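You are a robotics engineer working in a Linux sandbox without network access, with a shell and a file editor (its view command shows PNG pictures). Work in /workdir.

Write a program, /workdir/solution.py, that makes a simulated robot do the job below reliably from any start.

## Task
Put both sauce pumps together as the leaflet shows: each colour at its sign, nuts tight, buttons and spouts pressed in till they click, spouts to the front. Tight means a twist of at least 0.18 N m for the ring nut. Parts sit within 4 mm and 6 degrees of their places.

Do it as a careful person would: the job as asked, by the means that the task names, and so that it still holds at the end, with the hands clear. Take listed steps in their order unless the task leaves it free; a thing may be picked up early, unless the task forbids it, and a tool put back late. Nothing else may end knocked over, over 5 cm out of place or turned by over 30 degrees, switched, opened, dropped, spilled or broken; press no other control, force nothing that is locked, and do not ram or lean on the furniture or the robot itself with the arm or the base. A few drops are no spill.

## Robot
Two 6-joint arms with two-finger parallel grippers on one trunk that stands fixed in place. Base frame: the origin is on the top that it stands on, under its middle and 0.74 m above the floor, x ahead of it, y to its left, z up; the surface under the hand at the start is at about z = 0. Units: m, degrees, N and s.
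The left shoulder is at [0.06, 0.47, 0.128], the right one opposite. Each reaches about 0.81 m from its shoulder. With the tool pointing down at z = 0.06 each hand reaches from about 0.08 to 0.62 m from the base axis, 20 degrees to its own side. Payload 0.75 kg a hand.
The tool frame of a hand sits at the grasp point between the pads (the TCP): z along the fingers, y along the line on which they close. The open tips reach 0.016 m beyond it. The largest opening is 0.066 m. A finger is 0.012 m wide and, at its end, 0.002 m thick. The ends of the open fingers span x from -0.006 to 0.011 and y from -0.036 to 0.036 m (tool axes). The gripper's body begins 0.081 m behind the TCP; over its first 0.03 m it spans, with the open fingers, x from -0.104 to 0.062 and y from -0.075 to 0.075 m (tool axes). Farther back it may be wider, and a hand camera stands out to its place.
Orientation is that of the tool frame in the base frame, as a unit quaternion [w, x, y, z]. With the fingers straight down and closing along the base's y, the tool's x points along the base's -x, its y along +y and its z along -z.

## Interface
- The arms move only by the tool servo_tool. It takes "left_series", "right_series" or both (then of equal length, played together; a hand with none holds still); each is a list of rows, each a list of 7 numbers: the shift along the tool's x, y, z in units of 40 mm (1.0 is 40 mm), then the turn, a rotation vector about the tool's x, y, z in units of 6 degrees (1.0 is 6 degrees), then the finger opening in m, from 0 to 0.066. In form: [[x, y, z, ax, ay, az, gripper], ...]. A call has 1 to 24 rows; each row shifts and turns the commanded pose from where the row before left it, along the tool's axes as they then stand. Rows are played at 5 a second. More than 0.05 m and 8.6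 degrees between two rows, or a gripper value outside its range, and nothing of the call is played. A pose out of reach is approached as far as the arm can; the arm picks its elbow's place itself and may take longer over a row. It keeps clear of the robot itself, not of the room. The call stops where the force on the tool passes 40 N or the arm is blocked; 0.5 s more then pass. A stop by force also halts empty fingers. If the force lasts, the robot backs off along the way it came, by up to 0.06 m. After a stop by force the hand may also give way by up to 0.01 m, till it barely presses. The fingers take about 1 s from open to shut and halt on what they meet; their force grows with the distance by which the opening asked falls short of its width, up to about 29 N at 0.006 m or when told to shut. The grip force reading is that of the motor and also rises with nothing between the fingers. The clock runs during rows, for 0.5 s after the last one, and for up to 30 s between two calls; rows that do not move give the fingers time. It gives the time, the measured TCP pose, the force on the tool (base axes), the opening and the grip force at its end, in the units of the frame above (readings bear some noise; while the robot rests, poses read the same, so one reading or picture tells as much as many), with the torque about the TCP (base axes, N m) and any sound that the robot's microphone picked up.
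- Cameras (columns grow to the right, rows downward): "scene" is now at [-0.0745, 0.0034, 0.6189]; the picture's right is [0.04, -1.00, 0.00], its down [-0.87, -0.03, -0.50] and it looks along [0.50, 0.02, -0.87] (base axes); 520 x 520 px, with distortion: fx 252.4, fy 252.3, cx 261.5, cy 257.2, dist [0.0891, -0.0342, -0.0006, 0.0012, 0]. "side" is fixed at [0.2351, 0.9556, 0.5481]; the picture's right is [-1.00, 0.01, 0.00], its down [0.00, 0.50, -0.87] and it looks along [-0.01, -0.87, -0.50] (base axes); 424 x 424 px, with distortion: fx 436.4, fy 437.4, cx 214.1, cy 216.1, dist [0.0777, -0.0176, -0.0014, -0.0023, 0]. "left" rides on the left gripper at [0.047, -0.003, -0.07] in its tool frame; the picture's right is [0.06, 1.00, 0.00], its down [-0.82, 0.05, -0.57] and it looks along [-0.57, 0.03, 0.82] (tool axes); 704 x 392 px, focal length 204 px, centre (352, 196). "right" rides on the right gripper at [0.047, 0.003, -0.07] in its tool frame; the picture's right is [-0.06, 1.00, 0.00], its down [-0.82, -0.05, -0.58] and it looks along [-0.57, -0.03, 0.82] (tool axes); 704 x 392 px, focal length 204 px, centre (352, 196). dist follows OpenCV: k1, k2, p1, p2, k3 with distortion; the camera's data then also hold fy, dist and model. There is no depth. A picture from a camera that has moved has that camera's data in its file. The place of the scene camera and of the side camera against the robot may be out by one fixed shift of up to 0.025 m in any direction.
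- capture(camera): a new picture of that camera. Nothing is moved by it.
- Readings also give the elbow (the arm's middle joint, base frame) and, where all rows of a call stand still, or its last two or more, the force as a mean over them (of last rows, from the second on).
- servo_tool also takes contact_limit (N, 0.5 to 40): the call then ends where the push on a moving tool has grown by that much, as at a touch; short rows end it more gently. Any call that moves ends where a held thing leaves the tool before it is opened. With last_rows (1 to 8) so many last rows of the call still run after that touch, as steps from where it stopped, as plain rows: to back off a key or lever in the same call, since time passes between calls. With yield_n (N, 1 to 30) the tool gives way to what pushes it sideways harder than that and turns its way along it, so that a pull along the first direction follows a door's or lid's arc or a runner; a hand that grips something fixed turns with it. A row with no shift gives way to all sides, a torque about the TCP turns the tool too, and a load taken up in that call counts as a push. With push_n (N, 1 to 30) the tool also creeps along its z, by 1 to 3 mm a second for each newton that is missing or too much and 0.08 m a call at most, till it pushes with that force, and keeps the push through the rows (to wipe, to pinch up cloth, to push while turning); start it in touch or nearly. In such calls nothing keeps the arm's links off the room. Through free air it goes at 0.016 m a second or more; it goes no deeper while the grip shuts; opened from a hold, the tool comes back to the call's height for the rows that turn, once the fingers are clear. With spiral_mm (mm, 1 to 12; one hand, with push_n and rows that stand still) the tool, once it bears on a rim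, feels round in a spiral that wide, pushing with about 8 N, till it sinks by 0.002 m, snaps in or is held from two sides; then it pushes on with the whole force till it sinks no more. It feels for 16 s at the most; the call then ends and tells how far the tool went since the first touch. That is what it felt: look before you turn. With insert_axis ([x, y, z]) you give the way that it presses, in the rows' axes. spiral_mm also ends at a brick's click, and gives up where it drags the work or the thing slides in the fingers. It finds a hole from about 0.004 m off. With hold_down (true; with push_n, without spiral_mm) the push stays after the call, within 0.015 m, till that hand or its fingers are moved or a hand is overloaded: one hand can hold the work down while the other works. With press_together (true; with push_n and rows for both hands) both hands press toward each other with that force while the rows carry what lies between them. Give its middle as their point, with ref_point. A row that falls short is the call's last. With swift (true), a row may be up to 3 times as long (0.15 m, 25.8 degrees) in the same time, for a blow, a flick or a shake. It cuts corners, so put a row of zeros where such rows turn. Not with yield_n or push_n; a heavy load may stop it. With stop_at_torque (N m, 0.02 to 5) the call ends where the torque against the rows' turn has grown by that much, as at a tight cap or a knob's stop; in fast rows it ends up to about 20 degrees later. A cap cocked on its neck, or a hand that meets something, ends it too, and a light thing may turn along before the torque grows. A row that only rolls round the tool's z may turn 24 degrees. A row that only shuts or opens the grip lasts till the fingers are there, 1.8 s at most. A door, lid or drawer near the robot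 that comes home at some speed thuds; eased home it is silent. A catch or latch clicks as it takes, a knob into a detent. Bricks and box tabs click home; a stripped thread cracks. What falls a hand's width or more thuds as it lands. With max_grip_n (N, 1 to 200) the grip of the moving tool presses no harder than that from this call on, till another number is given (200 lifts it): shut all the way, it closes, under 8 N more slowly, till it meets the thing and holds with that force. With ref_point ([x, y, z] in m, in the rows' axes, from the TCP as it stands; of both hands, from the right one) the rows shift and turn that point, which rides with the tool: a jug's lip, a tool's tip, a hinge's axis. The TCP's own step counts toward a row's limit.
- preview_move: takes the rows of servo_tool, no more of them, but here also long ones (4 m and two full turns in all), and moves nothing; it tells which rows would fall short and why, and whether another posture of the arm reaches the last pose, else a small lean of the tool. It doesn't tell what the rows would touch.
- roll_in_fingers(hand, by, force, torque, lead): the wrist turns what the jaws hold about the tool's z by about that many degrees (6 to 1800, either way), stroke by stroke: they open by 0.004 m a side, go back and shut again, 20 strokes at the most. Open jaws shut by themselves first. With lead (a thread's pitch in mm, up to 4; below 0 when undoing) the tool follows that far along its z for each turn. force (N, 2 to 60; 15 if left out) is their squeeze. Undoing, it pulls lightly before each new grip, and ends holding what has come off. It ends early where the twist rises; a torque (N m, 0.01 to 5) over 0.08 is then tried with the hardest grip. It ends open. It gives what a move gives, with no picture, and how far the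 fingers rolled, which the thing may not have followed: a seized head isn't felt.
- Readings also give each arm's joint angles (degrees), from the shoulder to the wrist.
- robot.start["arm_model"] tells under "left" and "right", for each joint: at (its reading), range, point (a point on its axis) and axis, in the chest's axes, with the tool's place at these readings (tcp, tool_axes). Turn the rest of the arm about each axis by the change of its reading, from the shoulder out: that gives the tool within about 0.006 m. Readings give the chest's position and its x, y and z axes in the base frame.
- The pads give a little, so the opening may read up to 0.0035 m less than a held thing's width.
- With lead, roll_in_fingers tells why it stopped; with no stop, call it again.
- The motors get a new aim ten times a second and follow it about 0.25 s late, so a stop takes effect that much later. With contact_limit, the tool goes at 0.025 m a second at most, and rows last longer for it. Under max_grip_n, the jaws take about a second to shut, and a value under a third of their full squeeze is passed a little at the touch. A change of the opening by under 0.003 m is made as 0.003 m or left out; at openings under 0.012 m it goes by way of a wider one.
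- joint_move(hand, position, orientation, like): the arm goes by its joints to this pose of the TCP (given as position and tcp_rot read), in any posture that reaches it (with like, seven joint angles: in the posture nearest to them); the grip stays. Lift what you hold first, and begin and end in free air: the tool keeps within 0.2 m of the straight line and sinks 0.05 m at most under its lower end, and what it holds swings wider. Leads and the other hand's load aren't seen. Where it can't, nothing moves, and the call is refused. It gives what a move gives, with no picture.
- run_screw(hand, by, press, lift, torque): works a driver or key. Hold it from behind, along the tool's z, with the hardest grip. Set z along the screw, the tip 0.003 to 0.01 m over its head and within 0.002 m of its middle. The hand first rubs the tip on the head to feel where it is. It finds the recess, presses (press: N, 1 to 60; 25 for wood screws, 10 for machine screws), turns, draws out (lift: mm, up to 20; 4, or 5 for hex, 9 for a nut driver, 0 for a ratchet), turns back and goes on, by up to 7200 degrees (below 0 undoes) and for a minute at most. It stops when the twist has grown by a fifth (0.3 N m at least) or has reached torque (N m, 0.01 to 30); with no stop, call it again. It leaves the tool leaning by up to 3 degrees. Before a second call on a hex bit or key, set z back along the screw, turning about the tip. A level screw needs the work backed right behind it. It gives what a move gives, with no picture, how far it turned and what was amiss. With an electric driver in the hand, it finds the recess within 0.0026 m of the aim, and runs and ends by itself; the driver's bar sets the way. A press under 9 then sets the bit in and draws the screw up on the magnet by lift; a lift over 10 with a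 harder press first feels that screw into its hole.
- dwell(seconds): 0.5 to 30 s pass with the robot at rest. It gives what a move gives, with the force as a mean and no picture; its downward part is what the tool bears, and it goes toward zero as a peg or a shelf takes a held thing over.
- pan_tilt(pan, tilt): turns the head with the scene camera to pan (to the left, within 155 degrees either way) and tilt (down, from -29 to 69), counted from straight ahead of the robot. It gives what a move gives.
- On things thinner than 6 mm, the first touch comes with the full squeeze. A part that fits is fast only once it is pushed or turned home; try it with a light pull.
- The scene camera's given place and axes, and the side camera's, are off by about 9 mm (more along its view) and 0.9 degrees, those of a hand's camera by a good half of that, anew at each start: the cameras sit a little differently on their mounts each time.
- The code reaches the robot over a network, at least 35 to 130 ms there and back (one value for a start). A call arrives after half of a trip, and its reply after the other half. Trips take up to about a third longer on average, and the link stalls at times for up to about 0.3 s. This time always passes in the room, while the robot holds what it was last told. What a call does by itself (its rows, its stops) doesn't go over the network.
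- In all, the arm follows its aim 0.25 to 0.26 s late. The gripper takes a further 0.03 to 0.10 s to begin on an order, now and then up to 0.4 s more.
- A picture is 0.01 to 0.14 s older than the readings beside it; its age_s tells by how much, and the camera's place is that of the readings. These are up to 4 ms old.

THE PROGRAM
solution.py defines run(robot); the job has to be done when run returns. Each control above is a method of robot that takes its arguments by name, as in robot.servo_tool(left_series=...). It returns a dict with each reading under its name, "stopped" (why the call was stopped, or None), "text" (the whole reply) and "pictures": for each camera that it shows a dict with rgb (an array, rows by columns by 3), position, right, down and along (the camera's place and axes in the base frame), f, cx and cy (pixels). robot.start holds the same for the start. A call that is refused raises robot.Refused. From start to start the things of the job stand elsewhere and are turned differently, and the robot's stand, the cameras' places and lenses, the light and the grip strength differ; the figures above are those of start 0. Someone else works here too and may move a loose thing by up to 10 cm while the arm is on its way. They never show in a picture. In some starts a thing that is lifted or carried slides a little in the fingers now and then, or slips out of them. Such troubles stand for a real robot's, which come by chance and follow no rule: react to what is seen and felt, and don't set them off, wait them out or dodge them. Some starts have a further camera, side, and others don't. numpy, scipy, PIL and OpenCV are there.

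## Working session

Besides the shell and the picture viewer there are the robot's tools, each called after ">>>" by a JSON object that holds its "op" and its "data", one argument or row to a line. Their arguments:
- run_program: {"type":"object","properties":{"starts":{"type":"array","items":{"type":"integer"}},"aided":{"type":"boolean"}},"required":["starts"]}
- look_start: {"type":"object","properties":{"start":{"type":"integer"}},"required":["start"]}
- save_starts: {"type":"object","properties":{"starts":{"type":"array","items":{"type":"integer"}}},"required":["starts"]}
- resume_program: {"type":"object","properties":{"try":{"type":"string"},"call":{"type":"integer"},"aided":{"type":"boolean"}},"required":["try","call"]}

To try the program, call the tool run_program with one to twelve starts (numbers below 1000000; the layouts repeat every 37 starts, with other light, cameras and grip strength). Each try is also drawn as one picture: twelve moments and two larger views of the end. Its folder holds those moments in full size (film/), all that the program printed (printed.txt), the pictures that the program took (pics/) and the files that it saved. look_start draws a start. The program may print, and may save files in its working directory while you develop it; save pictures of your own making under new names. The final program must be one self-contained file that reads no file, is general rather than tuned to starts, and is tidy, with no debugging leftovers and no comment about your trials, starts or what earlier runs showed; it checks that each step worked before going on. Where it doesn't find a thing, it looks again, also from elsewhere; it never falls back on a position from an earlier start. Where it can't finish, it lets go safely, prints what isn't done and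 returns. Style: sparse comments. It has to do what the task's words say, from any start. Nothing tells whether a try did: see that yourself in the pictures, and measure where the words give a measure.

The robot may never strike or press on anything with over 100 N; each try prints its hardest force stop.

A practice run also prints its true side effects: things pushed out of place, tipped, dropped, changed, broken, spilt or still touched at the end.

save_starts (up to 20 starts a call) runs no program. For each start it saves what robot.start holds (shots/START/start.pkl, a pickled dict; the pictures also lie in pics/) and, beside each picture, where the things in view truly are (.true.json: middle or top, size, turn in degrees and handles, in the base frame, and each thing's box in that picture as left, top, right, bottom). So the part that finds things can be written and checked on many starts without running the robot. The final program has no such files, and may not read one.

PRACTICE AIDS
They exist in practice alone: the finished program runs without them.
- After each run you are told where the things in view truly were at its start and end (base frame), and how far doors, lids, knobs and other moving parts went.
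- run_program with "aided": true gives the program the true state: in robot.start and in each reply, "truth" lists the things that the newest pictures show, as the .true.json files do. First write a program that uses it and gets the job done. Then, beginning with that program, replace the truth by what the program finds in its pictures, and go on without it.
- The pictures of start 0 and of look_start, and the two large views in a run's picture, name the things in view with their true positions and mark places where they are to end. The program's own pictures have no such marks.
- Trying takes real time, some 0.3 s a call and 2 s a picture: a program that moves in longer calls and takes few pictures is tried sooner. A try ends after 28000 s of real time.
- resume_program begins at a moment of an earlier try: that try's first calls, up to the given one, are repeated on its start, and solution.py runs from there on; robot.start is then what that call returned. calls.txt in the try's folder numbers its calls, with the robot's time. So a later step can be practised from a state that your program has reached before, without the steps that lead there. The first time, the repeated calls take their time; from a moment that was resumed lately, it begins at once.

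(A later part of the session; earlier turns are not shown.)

```bash
cd /workdir; cat src/g_arm.py; cat src/a_base.py
```

```text
# ---------------------------------------------------------------- arms

def finger_spheres():
    """x, distance outward from the pad, z and radius, in mm."""
    spheres = [(x, 18, -66, 16) for x in (-13, 3, 19)]
    for z in (15, 11, 7, 2, -4, -11, -19, -28, -39, -51):
        t = (16 - z) / 54
        r, low, high = 1.5 + 8.5 * t, -2.5 - 19 * t, 10 + 16 * t
        spheres += [(x, 1 + 14.5 * t, z, r) for x in np.linspace(low + r, high - r, 3)]
    return np.array(spheres) / 1000


FINGER_SPHERES = finger_spheres()
BODY_SPHERES = np.array([*((x, y, -88, 19) for x in (-11, 11) for y in np.linspace(-66, 66, 7)), (50, 0, -84, 17),
                         (32, 0, -100, 18), (-88, -12, -122, 30), (-88, 12, -122, 30), (-52, 0, -122, 28),
                         (0, 0, -125, 42), (0, 0, -160, 42), (0, 0, -200, 50)]) / 1000
PAD = np.array([0.0035, 0.0, 0.010])
FRICTION_LAG = rad([0.15, 0.6, 0.45, 0.2, 0.25, 0.2])
RELUCTANCE = np.array([0.2, 1.0, 1.0, 0.05, 0.05, 0.1])
REST = rad([15, -25, 90, 0, 110, 0])


def eased(rows):
    """Shares of a way for about so many rows, with shorter ones at both ends."""
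    steps = np.r_[0.5, np.ones(int(np.ceil(max(rows - 1.3, 0)))), 0.5, 0.3] if rows > 1 else np.ones(1)
    return np.cumsum(steps) / steps.sum()


def clearances(middles, radii, blocks):
    """The gap between each set of spheres and each block, up to 0.05 m."""
    gaps = np.full((len(middles), len(blocks)), 0.05)
    low, high = middles.min((0, 1)), middles.max((0, 1))
    groups = np.array_split(np.arange(len(radii)), max(len(radii) // 24, 1))
    centres = np.stack([middles[:, g].mean(1) for g in groups], 1)
    reach = np.stack([(norm(middles[:, g] - centres[:, i, None], axis=2) + radii[g]).max(1) for i, g in enumerate(groups)], 1)
    for k, block in enumerate(blocks):
        near = block.distance(centres) - reach < 0.03
        for i in np.flatnonzero(near.any(0)):
            rows, g = np.flatnonzero(near[:, i]), groups[i]
            gaps[rows, k] = np.minimum(gaps[rows, k], (block.distance(middles[rows[:, None], g]) - radii[g]).min(1))
    return gaps


class Arm:
    """One arm, moved in true coordinates; the joints' sag and friction are allowed for."""

    def __init__(self, rig, name):
        self.rig, self.name, self.side = rig, name, SIDE[name]
        self.errors = np.zeros(15)
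        self.opening, self.held, self.grasped = OPEN, None, None
        self.aim, self.rows, self.view = None, 0, None

    def reading(self, key):
        return np.array(self.rig.reply[f'{self.name}_{key}'], float)

    def told_pose(self):
        return self.reading('position'), Rotation.from_quat(np.roll(self.reading('tcp_rot'), -1)).as_matrix()

    def told_joints(self):
        """The joint readings, sharpened by the finer reading of the TCP."""
        q = rad(self.reading('joint angles')[[0, 1, 3, 4, 5, 6]])
        (p, R), (p0, R0) = self.told_pose(), forward(self.side, q)[:2]
        J = self.jacobian(q, np.zeros(3))
        A = np.vstack([J[:3] * 8, J[3:], np.eye(6)])
        return q + np.linalg.lstsq(A, np.r_[(p - p0) * 8, turn_of(R @ R0.T), np.zeros(6)], rcond=None)[0]

    def jacobian(self, q, point):
        p, R = forward(self.side, q + 1e-6 * np.eye(7, 6))[:2]
        p = p + R @ point
        return np.c_[p[:6] - p[6], turn_of(R[:6] @ R[6].T)].T / 1e-6

    @property
    def q(self):
        return self.told_joints() + self.errors[:6]

    def pose_at(self, q):
        p, R = forward(self.side, q)[:2]
        return p + self.errors[12:], R

    @property
    def pose(self):
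        return self.pose_at(self.q)

    def at(self, point):
        p, R = self.pose
        return p + R @ point

    @property
    def width(self):
        return float(self.reading('grip_width'))

    def solve(self, p, R, slack=0.0):
        return inverse(self.side, p - self.errors[12:], R, slack)

    def spheres(self, q, opening, load=None):
        """Middles and radii of spheres that cover the arm, and the points of a load, at many joint positions."""
        p, R, elbow, wrist = forward(self.side, q)
        fingers = FINGER_SPHERES + [0, opening / 2, 0, 0]
        hand = np.vstack([fingers, fingers * [1, -1, 1, 1], BODY_SPHERES])
        if load is not None:
            hand = np.vstack([np.c_[load, np.full(len(load), 0.001)], hand])
        along = np.linspace(0.2, 1, 5)[:, None]
        middles = np.hstack([p[:, None] + hand[:, :3] @ np.swapaxes(R, 1, 2), wrist[:, None] + along * (elbow - wrist)[:, None]])
        return middles + self.errors[12:], np.r_[hand[:, 3], 0.045, 0.045, 0.045, 0.045, 0.055]

    def blocks(self, q):
        p, R, elbow, wrist = forward(self.side, q)
        return [Block(p + R @ [-0.02, 0, -0.11], [0.09, 0.085, 0.13], R),
                Block((elbow + wrist) / 2, [0.045, 0.19], swing(UP, unit(wrist - elbow)))]

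    def command(self, q, way):
        """What the motors have to be told to bring the joints to q, moving the given ways."""
        upper, fore, hand = np.sin([q[1] + 0.196, q[1] + q[2], q[1] + q[2] + q[4]])
        sag = rad([0, 1.05 * upper + 0.76 * fore + 0.3 * hand - 0.15, 0.42 * fore + 0.3 * hand, 0, 0, 0])
        return q - self.errors[:6] - sag + way * (FRICTION_LAG + [0, 0.45, 0.3, 0, 0, 0] * np.abs(sag))

    def anchor(self):
        """Makes the commanded pose known again, as is needed after a stop or after many rows. For free air only."""
        q = self.command(self.q, 0)
        p, R = forward(self.side, q)[:2]
        try:
            self.rig.call('joint_move', hand=self.name, position=p.tolist(), like=np.insert(deg(q), 2, 0).tolist(),
                          orientation=np.roll(Rotation.from_matrix(R).as_quat(), 1).tolist())
            self.aim, self.rows = (p, R), 0
        except Trouble as e:
            self.aim = self.aim or self.told_pose();dbg('STOP anchor refused', e)

    def servo(self, rows, **options):
        return self.rig.call('servo_tool', **{self.name + '_series': rows}, **options)['stopped']

    def play(self, commands, **options):
        rows = []
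        for q in commands:
            (p0, R0), (p1, R1) = self.aim, forward(self.side, q)[:2]
            w = turn_of(R0.T @ R1)
            n = int(max(norm(p1 - p0) / 0.048, norm(w) / rad(8.4))) + 1
            for k in range(n):
                shift = (R0 @ turn(w * k / n)).T @ (p1 - p0) / n
                rows.append([*(shift / 0.04).tolist(), *(deg(w) / n / 6).tolist(), float(self.opening)])
            self.aim = p1, R1
        self.rows += len(rows)
        for i in range(0, len(rows), 24):
            stopped = self.servo(rows[i:i + 24], **options)
            if stopped:
                self.aim, self.rows = self.told_pose(), np.inf
                return stopped
        return None

    def follow(self, path, way=0, **options):
        """Moves through joint positions, one a row, and comes to rest with the joints unloaded."""
        commands = []
        for q, step in zip(path, np.diff(np.vstack([self.q, path]), axis=0)):
            way = np.where(np.abs(step) > rad(0.03), np.sign(step), way)
            commands.append(self.command(q, way))
        return self.play(commands + [commands[-1]] * 2 + [self.command(path[-1], 0)], **options)

    def sweep(self, corners, speed=0.04):
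        """A path through these joint positions, easing in and out."""
        corners = np.vstack([self.q, corners])
        fine = np.vstack([corners[0], *(np.linspace(a, b, 9)[1:] for a, b in zip(corners, corners[1:]))])
        p, R = forward(self.side, fine)[:2]
        turned = norm(turn_of(R[1:] @ np.swapaxes(R[:-1], 1, 2)), axis=1)
        rows = np.r_[0, np.cumsum(np.maximum(norm(np.diff(p, axis=0), axis=1), turned / 3.3) + 1e-9)] / speed
        return np.array([np.interp(eased(rows[-1]) * rows[-1], rows, joint) for joint in fine.T]).T

    def line(self, p, R, speed=0.012):
        p0, R0 = self.pose
        w = turn_of(R @ R0.T)
        s = eased(max(norm(p - p0) / speed, norm(w) / (speed * 4)))[:, None]
        path = self.solve(p0 + (p - p0) * s, turn(w * s) @ R0, 2 * SLACK)
        if np.isnan(path).any() or np.abs(np.diff(np.vstack([self.q, path]), axis=0)).max() > 0.5:
            raise NoWay('out of reach')
        return path

    def glide(self, p, R, speed=0.012, **options):
        return self.follow(self.line(p, R, speed), **options)

    def raised(self, q, rise):
        """Joint positions with the hand raised by the shoulder alone, which keeps its aim better than a straight move."""
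        reach = norm((forward(self.side, q)[0] - shoulder(self.side))[..., :2], axis=-1, keepdims=True)
        return q - np.eye(6)[1] * rise / reach

    def steered(self, q, point, goal):
        """Joint positions near q that put a point of the tool at goal, with the elbow and the turntable left as they are."""
        q, joints = q.copy(), [1, 3, 4]
        for _ in range(3):
            p, R = self.pose_at(q)
            q[joints] += np.linalg.solve(self.jacobian(q, point)[:3, joints], goal - p - R @ point)
        return q

    def steer(self, point, goal, speed=0.003):
        """A short straight move of a point of the tool."""
        q, start = self.q, self.at(point)
        return self.follow([self.steered(q, point, start + share * (goal - start)) for share in eased(norm(goal - start) / speed)])

    def lift(self, rise):
        p, R = self.pose
        try:
            path = self.line(p + rise * UP, R)
        except NoWay:
            path = self.raised(self.q, rise * eased(rise / 0.012)[:, None])
        return self.follow(path)

    def hone(self, point, goal, R, within, rise=0.002):
        """Brings a point of the tool onto goal by small steps, mostly of the light joints."""
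        for tries in range(11):
            q, (p, now) = self.q, self.pose
            miss, patience = goal - p - now @ point, 1 + 0.1 * tries
            if tries == 10 or norm(miss[:2]) < within * patience and abs(miss[2]) < rise * patience:
                return miss
            if self.rows > 20:
                self.anchor()
            far, high = norm(miss[:2]) > 0.004, abs(miss[2]) > rise * patience
            joints = np.array([1, far or high, far, 1, 1, 1])
            care = np.r_[1, 1, 1 if far or high else 0.02, [0.03 if far else 0.004] * 3]
            A = np.vstack([self.jacobian(q, point) * care[:, None] * joints,
                           np.diag(RELUCTANCE) * (0.01 if far else [0.3, 0.01, 1, 0.3, 0.3, 0.3])])
            self.follow([q + np.linalg.lstsq(A, np.r_[np.r_[miss, turn_of(R @ now.T)] * care, np.zeros(6)], rcond=None)[0]])

    def roll(self, goal, pivot, sink=0.0, step=rad(8), **options):
        """Turns the last joint as far as in goal while the pads stay on an upright axis through pivot."""
        q, shares = self.q, np.linspace(0, 1, int(abs(goal - self.q)[5] / step) + 2)[1:]
        path = [self.steered(q + (goal - q) * s, PAD, pivot - sink * s * UP) for s in shares]
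        return self.follow(path, np.eye(6)[1] * (sink > 0), **options)

    def grip(self, opening, force=200):
        self.opening = opening
        self.servo([[0.0] * 6 + [float(opening)]] * 2, max_grip_n=force)

    def look(self):
        picture = self.rig.call('capture', camera=self.name)['pictures'][self.name]
        self.view = View(picture, self.side, self.told_joints(), self.width, self.errors)
        return self.view

    def foreseen(self, q):
        """The last view as if it had been taken at other joint positions, to tell what would show from there."""
        view = copy.copy(self.view)
        view.q = q - self.errors[:6]
        view.place(self.errors)
        return view

    def route(self, goal, blocks):
        """Corners of a clear way through joint space."""
        start, dice = self.q, self.rig.dice
        load, gape = self.held and self.held.at(self.held.shape.cloud), max(self.opening, self.width)
        ends = clearances(*self.spheres(np.array([start, goal]), gape, load), blocks).min(0)
        shares, best = np.linspace(0, 1, 9)[1:, None], None
        for spread in (0, 0.5, 1, 1, 2, 2):
            n = 24 if spread else 1
            corners = start + (goal - start) * np.sort(dice.choice([0, 0.1, 0.5, 0.9, 1], (n, 2, 1)), 1)
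            corners += spread * rad(dice.normal([0, -10, -4, 0, 6, 0], [5, 6, 9, 8, 9, 4], (n, 1, 6)) * dice.uniform(0.3, 1.3, (n, 2, 1)))
            corners = np.clip(corners, JOINT_LOW, JOINT_HIGH) if spread else start + (goal - start) * np.array([[[1], [2]]]) / 3
            stops = np.hstack([np.tile(start, (n, 1, 1)), corners, np.tile(goal, (n, 1, 1))])
            steps = np.diff(stops, axis=1)
            path = (stops[:, :-1, None] + steps[:, :, None] * shares).reshape(-1, 6)
            gaps = clearances(*self.spheres(path, gape, load), blocks).reshape(n, -1, len(blocks))
            lack = np.maximum(np.minimum(ends - 0.002, 0.025) - gaps, 0).max((1, 2))
            cost = norm(steps * [1, 1, 1, 0.3, 0.4, 0.2], axis=2).sum(1) + 100 * lack
            k = cost.argmin()
            if best is None or cost[k] < best[0]:
                best = cost[k], lack[k], stops[k, 1:], (gaps[k] - np.minimum(ends - 0.003, 0.004)).min()
            if best[1] < 0.003:
                break
        if best[3] < 0:
            raise NoWay('no clear way')
        return best[2]

    def travel(self, goal, blocks):
        path = self.sweep(self.route(goal, blocks), 0.03 if self.held else 0.04)
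        if self.rows > 60:
            self.anchor()
        if self.follow(path):
            raise Trouble('the arm was stopped on its way')


class Rig:
    def __init__(self, robot):
        self.robot, self.reply = robot, robot.start
        self.arms = [Arm(self, name) for name in SIDE]
        self.clicks, self.dice = 0, np.random.default_rng(0)

    def call(self, tool, **arguments):
        try:
            reply = getattr(self.robot, tool)(**arguments)
        except self.robot.Refused as refusal:
            raise Trouble(f'{tool} was refused: {refusal}') from None
        self.clicks += any(sound in str(reply.get('heard')) for sound in ('snap', 'click'))
        if 'clock' in reply:
            self.reply = reply
        return reply


# x, y, z of the TCP, then yaw, pitch and lean of the left hand; the right one mirrors them.
SURVEY = [(0.30, 0.20, 0.30, -10, 15, 0), (0.44, 0.15, 0.25, -65, 5, 12), (0.37, 0.12, 0.25, -50, 10, 12),
          (0.25, 0.07, 0.25, -25, 10, -12), (0.15, 0.16, 0.25, -85, -5, 0), (0.19, 0.24, 0.25, -150, -5, 0),
          (0.13, 0.19, 0.22, -10, 0, 4), (0.25, 0.16, 0.22, -70, 35, 15),
          (0.30, 0.25, 0.26, -115, 0, -10), (0.28, 0.30, 0.21, -50, -15, 0), (0.39, 0.27, 0.23, 15, -5, -18),
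          (0.37, 0.33, 0.22, -25, 30, -15), (0.41, 0.41, 0.25, -20, 0, -5), (0.38, 0.41, 0.24, 50, 5, 0),
          (0.32, 0.38, 0.27, 85, -5, 10), (0.20, 0.29, 0.23, 35, 0, -10), (0.29, 0.43, 0.25, 15, -10, 0)]


def survey_joints(side, dice=None):
    places = np.array(SURVEY)
    if dice:
        places += dice.uniform(-1, 1, places.shape) * [0.03, 0.03, 0.01, 20, 8, 8] + [0, 0, 0.01, 0, 0, 0]
    return [inverse(side, np.array([x, side * y, z]), hand_down(side * yaw, pitch, side * lean)) for x, y, z, yaw, pitch, lean in places]


"""Puts two sauce pumps together with a two-armed robot."""
import contextlib
import copy
import functools
import itertools

import cv2
import numpy as np
from scipy import ndimage, sparse
from scipy.spatial.transform import Rotation

SIDE = {'left': 1, 'right': -1}
UP = np.array([0.0, 0.0, 1.0])
OPEN = 0.066
rad, deg, norm = np.radians, np.degrees, np.linalg.norm


class Trouble(Exception):
    """A step did not work; it may be tried again."""


class NoWay(Trouble):
    """A move was not begun, as there is no safe way for it."""


# ---------------------------------------------------------------- geometry

def unit(v):
    v = np.asarray(v, float)
    return v / np.maximum(norm(v, axis=-1, keepdims=True), 1e-12)


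def dot(a, b):
    return (a * b).sum(-1)


def about(axis, angle):
    """Rotation about a coordinate axis, for one angle or many."""
    c, s = np.cos(angle), np.sin(angle)
    i, j = (axis + 1) % 3, (axis + 2) % 3
    R = np.zeros(np.shape(angle) + (3, 3))
    R[..., axis, axis], R[..., i, i], R[..., j, j], R[..., j, i], R[..., i, j] = 1, c, c, s, -s
    return R


rx, ry, rz = (functools.partial(about, axis) for axis in range(3))


def turn(v):
    return Rotation.from_rotvec(v).as_matrix()


def turn_of(R):
    return Rotation.from_matrix(R).as_rotvec()


def swing(a, b):
    """The shortest rotation that takes direction a to direction b."""
    n = np.cross(a, b)
    return turn(unit(n) * np.arctan2(norm(n), np.dot(a, b)))


def between(a, b):
    return deg(np.arctan2(norm(np.cross(a, b)), np.dot(a, b)))


def wrap(a):
    return (a + np.pi) % (2 * np.pi) - np.pi


def hand_down(yaw, pitch=0.0, lean=0.0):
    """Tool axes: fingers down, pitched toward the heading yaw, leaned sideways (degrees)."""
    return rz(rad(yaw)) @ ry(-rad(pitch)) @ np.diag([-1.0, 1.0, -1.0]) @ rx(rad(lean))


# ---------------------------------------------------------------- kinematics

UPPER_ARM = np.array([0.0595, 0.0, 0.3])
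FOREARM, HAND = 0.3, 0.1998
JOINT_LOW = rad([-110, -33, 26, -150, 12, -168])
JOINT_HIGH = rad([125, 63, 158, 150, 120, 168])
SLACK = rad(3)


def shoulder(side):
    return np.array([0.06, 0.47 * side, 0.128])


def forward(side, q):
    """TCP, tool axes, elbow and wrist."""
    q = np.moveaxis(q, -1, 0)
    R = rz(-side * q[0]) @ ry(q[1])
    elbow = shoulder(side) + R @ UPPER_ARM
    R = R @ ry(q[2])
    wrist = elbow + FOREARM * R[..., 2]
    R = R @ rz(-side * q[3]) @ ry(q[4]) @ rz(-side * q[5])
    return wrist + HAND * R[..., 2], R, elbow, wrist


def inverse(side, p, R, slack=0.0):
    """Joint angles with the elbow up; NaN where the pose is out of reach."""
    x, y, z = np.moveaxis(p - HAND * R[..., 2] - shoulder(side), -1, 0)
    a, b, d = norm(UPPER_ARM), FOREARM, np.sqrt(x * x + y * y + z * z)
    bend, heading = np.arctan2(UPPER_ARM[0], UPPER_ARM[2]), np.arctan2(y, x)
    q1 = np.arccos(z / d) - np.arccos(np.clip((a * a + d * d - b * b) / (2 * a * d), -1, 1)) - bend
    q2 = np.pi - np.arccos(np.clip((a * a + b * b - d * d) / (2 * a * b), -1, 1)) + bend
    M = np.swapaxes(rz(heading) @ ry(q1 + q2), -1, -2) @ R
    q = np.stack([-side * heading, q1, q2, -side * np.arctan2(M[..., 1, 2], M[..., 0, 2]),
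                  np.arccos(np.clip(M[..., 2, 2], -1, 1)), -side * np.arctan2(M[..., 2, 1], -M[..., 2, 0])], -1)
    within = ((q > JOINT_LOW - slack) & (q < JOINT_HIGH + slack)).all(-1) & (np.hypot(x, y) > 0.12)
    return np.where(within[..., None], q, np.nan)
```

```bash
cd /workdir; grep -n "dbg\|show(\|dev_" src/*.py | grep -v "^src/i_job" ; cat w/dev.py; cat w/e_6.py; cat w/sum.sh
```

```text
src/g_arm.py:126:            self.aim = self.aim or self.told_pose();dbg('STOP anchor refused', e)
# ---- development harness
import pickle as _pk, time as _tm, traceback as _tb
np.set_printoptions(precision=2,suppress=True,linewidth=200)
DEV={'calls':[],'views':[],'notes':[]}
_logf=open('dbg.txt','w')
def dbg(*a):
    print(f"[{len(DEV['calls'])+DEV.get('base',0)}]",*a,file=_logf,flush=True)
_call0=Rig.call
def _call(self,tool,**k):
    r=_call0(self,tool,**k)
    DEV['calls'].append((tool,k,{a:b for a,b in r.items() if a not in('pictures','text')}))
    if r.get('stopped'): dbg('  STOP',tool,r['stopped'][:150])
    ex={a:b for a,b in r.items() if a not in self.robot.start and a not in('taken',) and 'joints allow' not in a}
    ex={a:b for a,b in ex.items() if 'mean' not in a and a!='truth'}
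    if ex: dbg('  EXTRA',ex)
    return r
Rig.call=_call
_look0=Arm.look
def _look(self,*a,**k):
    v=_look0(self,*a,**k);v.n=len(DEV['views']);v.call=len(DEV['calls']);v.truth=DEV['calls'][-1][2].get('truth');v.held=self.held and (self.held.kind.name,self.held.p,self.held.R);DEV['views'].append({a:b for a,b in v.__dict__.items() if a in('side','q','opening','f','centre','size','told','C','R','n','call','truth','tag','hand','held')})
    return v
Arm.look=_look
def dev_save():
    import resource;dbg('MEM',resource.getrusage(0).ru_maxrss//1024,'CPU %.0f'%_tm.process_time())
    _pk.dump(DEV,open('log.pkl','wb'))
_shots=[]
def show(v,*things,label=''):
    t=things[0];c=t.at(t.kind.core) if t.kind else t.p;u=v.project(c);s=2 if t.kind else 1;w,h=(352,300)
    if not t.kind: u=np.array([352,120.])
    u=np.clip(u,[88,75],[616,317]) if t.kind else u
    M=np.array([[-s,0,w/2+s*u[0]],[0,-s,h/2+s*u[1]]]);im=cv2.warpAffine(np.ascontiguousarray(v.rgb[:,:,::-1]),M,(w,h),flags=cv2.INTER_CUBIC)
    for t in things:
        for q in v.project(t.edges(v,[])[0])@M[:,:2].T+M[:,2]: cv2.circle(im,(int(q[0]*8),int(q[1]*8)),7,(0,255,0),-1,cv2.LINE_AA,3)
    cv2.putText(im,f"{len(_shots)} [{len(DEV['calls'])}] {label}",(3,14),0,.5,(255,255,0),2);cv2.imwrite(f'show{len(_shots):03d}.jpg',im);_shots.append(0)
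def dev_state(job):
    rm=job.room
    def enc(t): return None if t is None else (t.kind.name if t.kind else type(t.shape).__name__,t.p,t.R)
    S=dict(off=DEV.get('off'),rows={a.name:a.rows for a in job.arms},stand0=enc(rm.surveyed_stand),arms=[(a.errors,a.opening,a.aim,enc(a.held)) for a in job.arms],stand=enc(rm.stand),floor=rm.floor,trays=[enc(t) for t in rm.trays],
      fixed=[(b.middle,b.half,b.R) for b in rm.fixed],cloth=[(b.middle,b.half,b.R) for b in rm.cloth],holders=[(b.middle,b.half,b.R) for b in rm.holders],loose=[enc(t) for t in rm.loose],pumps={c:{k:enc(t) for k,t in p.items()} for c,p in job.pumps.items()})
    n=len(DEV['calls'])+DEV.get('base',0);_pk.dump(S,open(f'state{n}.pkl','wb'));dbg('STATE',n)
def dev_restore(job,S):
    def dec(e):
        if e is None: return None
        return Thing(KINDS[e[0]].shape,e[1],e[2],KINDS[e[0]]) if e[0] in KINDS else Thing(globals()[e[0]](),e[1],e[2])
    for a,(e,o,aim,h) in zip(job.arms,S['arms']): a.errors,a.opening,a.aim,a.held=e,o,aim,dec(h);a.grasped=a.held;a.rows=S.get('rows',{}).get(a.name,0)
    rm=job.room=Room.__new__(Room);rm.stand=dec(S['stand']);rm.stand.score=.5;rm.surveyed_stand=dec(S.get('stand0',S['stand']));rm.floor=S['floor'];rm.trays=[dec(t) for t in S['trays']]
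    rm.vacant=[];rm.cloth=[Block(*b) for b in S.get('cloth',[])];rm.fixed=[Block(*b) for b in S['fixed']];rm.holders=[Block(*b) for b in S['holders']];rm.loose=[dec(t) for t in S['loose']]
    job.pumps={c:{k:dec(t) for k,t in p.items()} for c,p in S['pumps'].items()};rm.fitted=[t for p in job.pumps.values() for k,t in p.items() if k!='twist']
    for p in job.pumps.values():
        if 'twist' in p: p['twist']=p['nut']
#END_RESTORE
_NM={'barrel':'pump barrel','ball':'valve ball','spring':'pump spring','nut':'ring nut','red button':'red pump button','yellow button':'yellow pump button'}
def _truths():
    T=[c[2]['truth'] for c in DEV['calls'][-40:] if c[2].get('truth')]
    return (T[-1]['things'] if isinstance(T[-1],dict) else T[-1]) if T else []
def _mid(t): return t.at([.0349,0,.0365] if t.kind.name=='spout' else [0,0,(t.shape.height+t.shape.bottom)/2])
def _true(job,thing):
    T=_truths()
    for t in T:
        if t['name']=='sauce stand': DEV['stand']=t
    if 'stand' not in DEV: return None,None
    off=job.room.stand.p-np.r_[DEV['stand']['centre'][:2],.1257]
    C=[(t,np.array(t['centre'])+off) for t in T if t['name']==_NM.get(thing.kind.name,thing.kind.name)]
    return min(C,key=lambda c:norm(c[1]-_mid(thing))) if C else (None,None)
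def dev_error(job,thing):
    t,c=_true(job,thing)
    return '' if t is None else 'ERR %.0f,%.0f,%.0f t%d/%d'%(*((_mid(thing)-c)*1000),between(thing.R[:,2],UP),t['tilt'])
def dev_seated(job,thing,view):
    t,c=_true(job,thing);DEV['views'][-1]['seated']=(thing.kind.name,thing.p,thing.R,job.room.stand.p,job.room.stand.R)
    if t: dbg('   T',t['name'],np.array(t['centre'])*1000,'tilt',t['tilt'],'dyaw %.0f'%((t['yaw']-DEV['stand']['yaw']+180)%360-180),'stand',np.array(DEV['stand']['centre'])*1000,DEV['stand']['yaw'])
def dev_loose(job):
    return ' '.join('%s%d'%(t.kind.sort[:3],t.score*100)+('' if t.R[2,2]>.99 else '(t%d %s %s)'%(between(t.R[:,2],UP),np.round(t.p*1000),dev_error(job,t))) for t in job.room.loose)


def main(robot):
    job=Job(robot)
    rng=np.random.default_rng(int(np.asarray(robot.start['pictures']['left']['rgb'],int).sum()) if not STATE else 1)
    plan={s:(0 if rng.random()<0.25 else rng.uniform(.15,.8)) for s in DROPS(rng)}
    dbg('PLAN',plan)
    _go=Job.go
    def go(self,arm,q):
        if arm.held and arm.held.kind.sort in plan and np.isfinite(q).all():
            if np.abs(self.other(arm).q-REST).max()>0.15: self.other(arm).travel(REST,self.room.blocks()+arm.blocks(arm.q))
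            when=plan.pop(arm.held.kind.sort);path=arm.sweep(arm.route(q,self.blocks(arm)),0.03);k=int(when*len(path))
            if k: arm.play([arm.command(x,0) for x in path[:k]])
            dbg('FORCED DROP',arm.held.kind.name,self.in_room(arm).p)
            arm.servo([[0.]*6+[min(arm.width+0.008,0.066)]]*3);arm.servo([[0.]*7]*3)
            arm.aim,arm.rows=arm.told_pose(),np.inf
            raise Trouble('forced')
        return _go(self,arm,q)
    Job.go=go
    if STATE: dev_restore(job,STATE)
    else: job.survey();dbg('SURVEY',{k:job.room.missing(KINDS[k]) for k in WANTED if job.room.missing(KINDS[k])},' '.join('%s%d'%(t.kind.sort[:3],t.score*100) for t in job.room.loose));dev_state(job)
    job.work();job.finish()
    dbg('DONE',job.rig.reply['clock'],job.undone());print('UNDONE',job.undone()[:1])
DROPS=lambda rng:[*rng.choice(['ball','spring','plunger','barrel'],2,replace=False),rng.choice(['nut','button']),'spout']
#!/bin/bash
# sum.sh 028 -> notable lines of each try
cd /workdir; for d in runs/$1_start*; do echo "== $d"; grep -hE "TROUBLE|MOVED|BLOCKED|STOP |LOOKED|DETOUR|hidden|Traceback|Error|DONE|MEM|SURVEY" $d/dbg.txt | grep -v "torque" | cut -c1-${2:-150}; echo "seated:" $(grep -h "seated" $d/dbg.txt | sed -E 's/.*seated (red |yellow )?([a-z]{3})[a-z]* ([0-9.]+).*/\2\3/'); echo "stand min:" $(grep -h "stand moved" $d/dbg.txt | sed -E 's/.*score ([0-9.]+) n ([0-9]+)/\1,\2/' | sort | head -4) "seeks" $(grep -c SEEK $d/dbg.txt); done
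```

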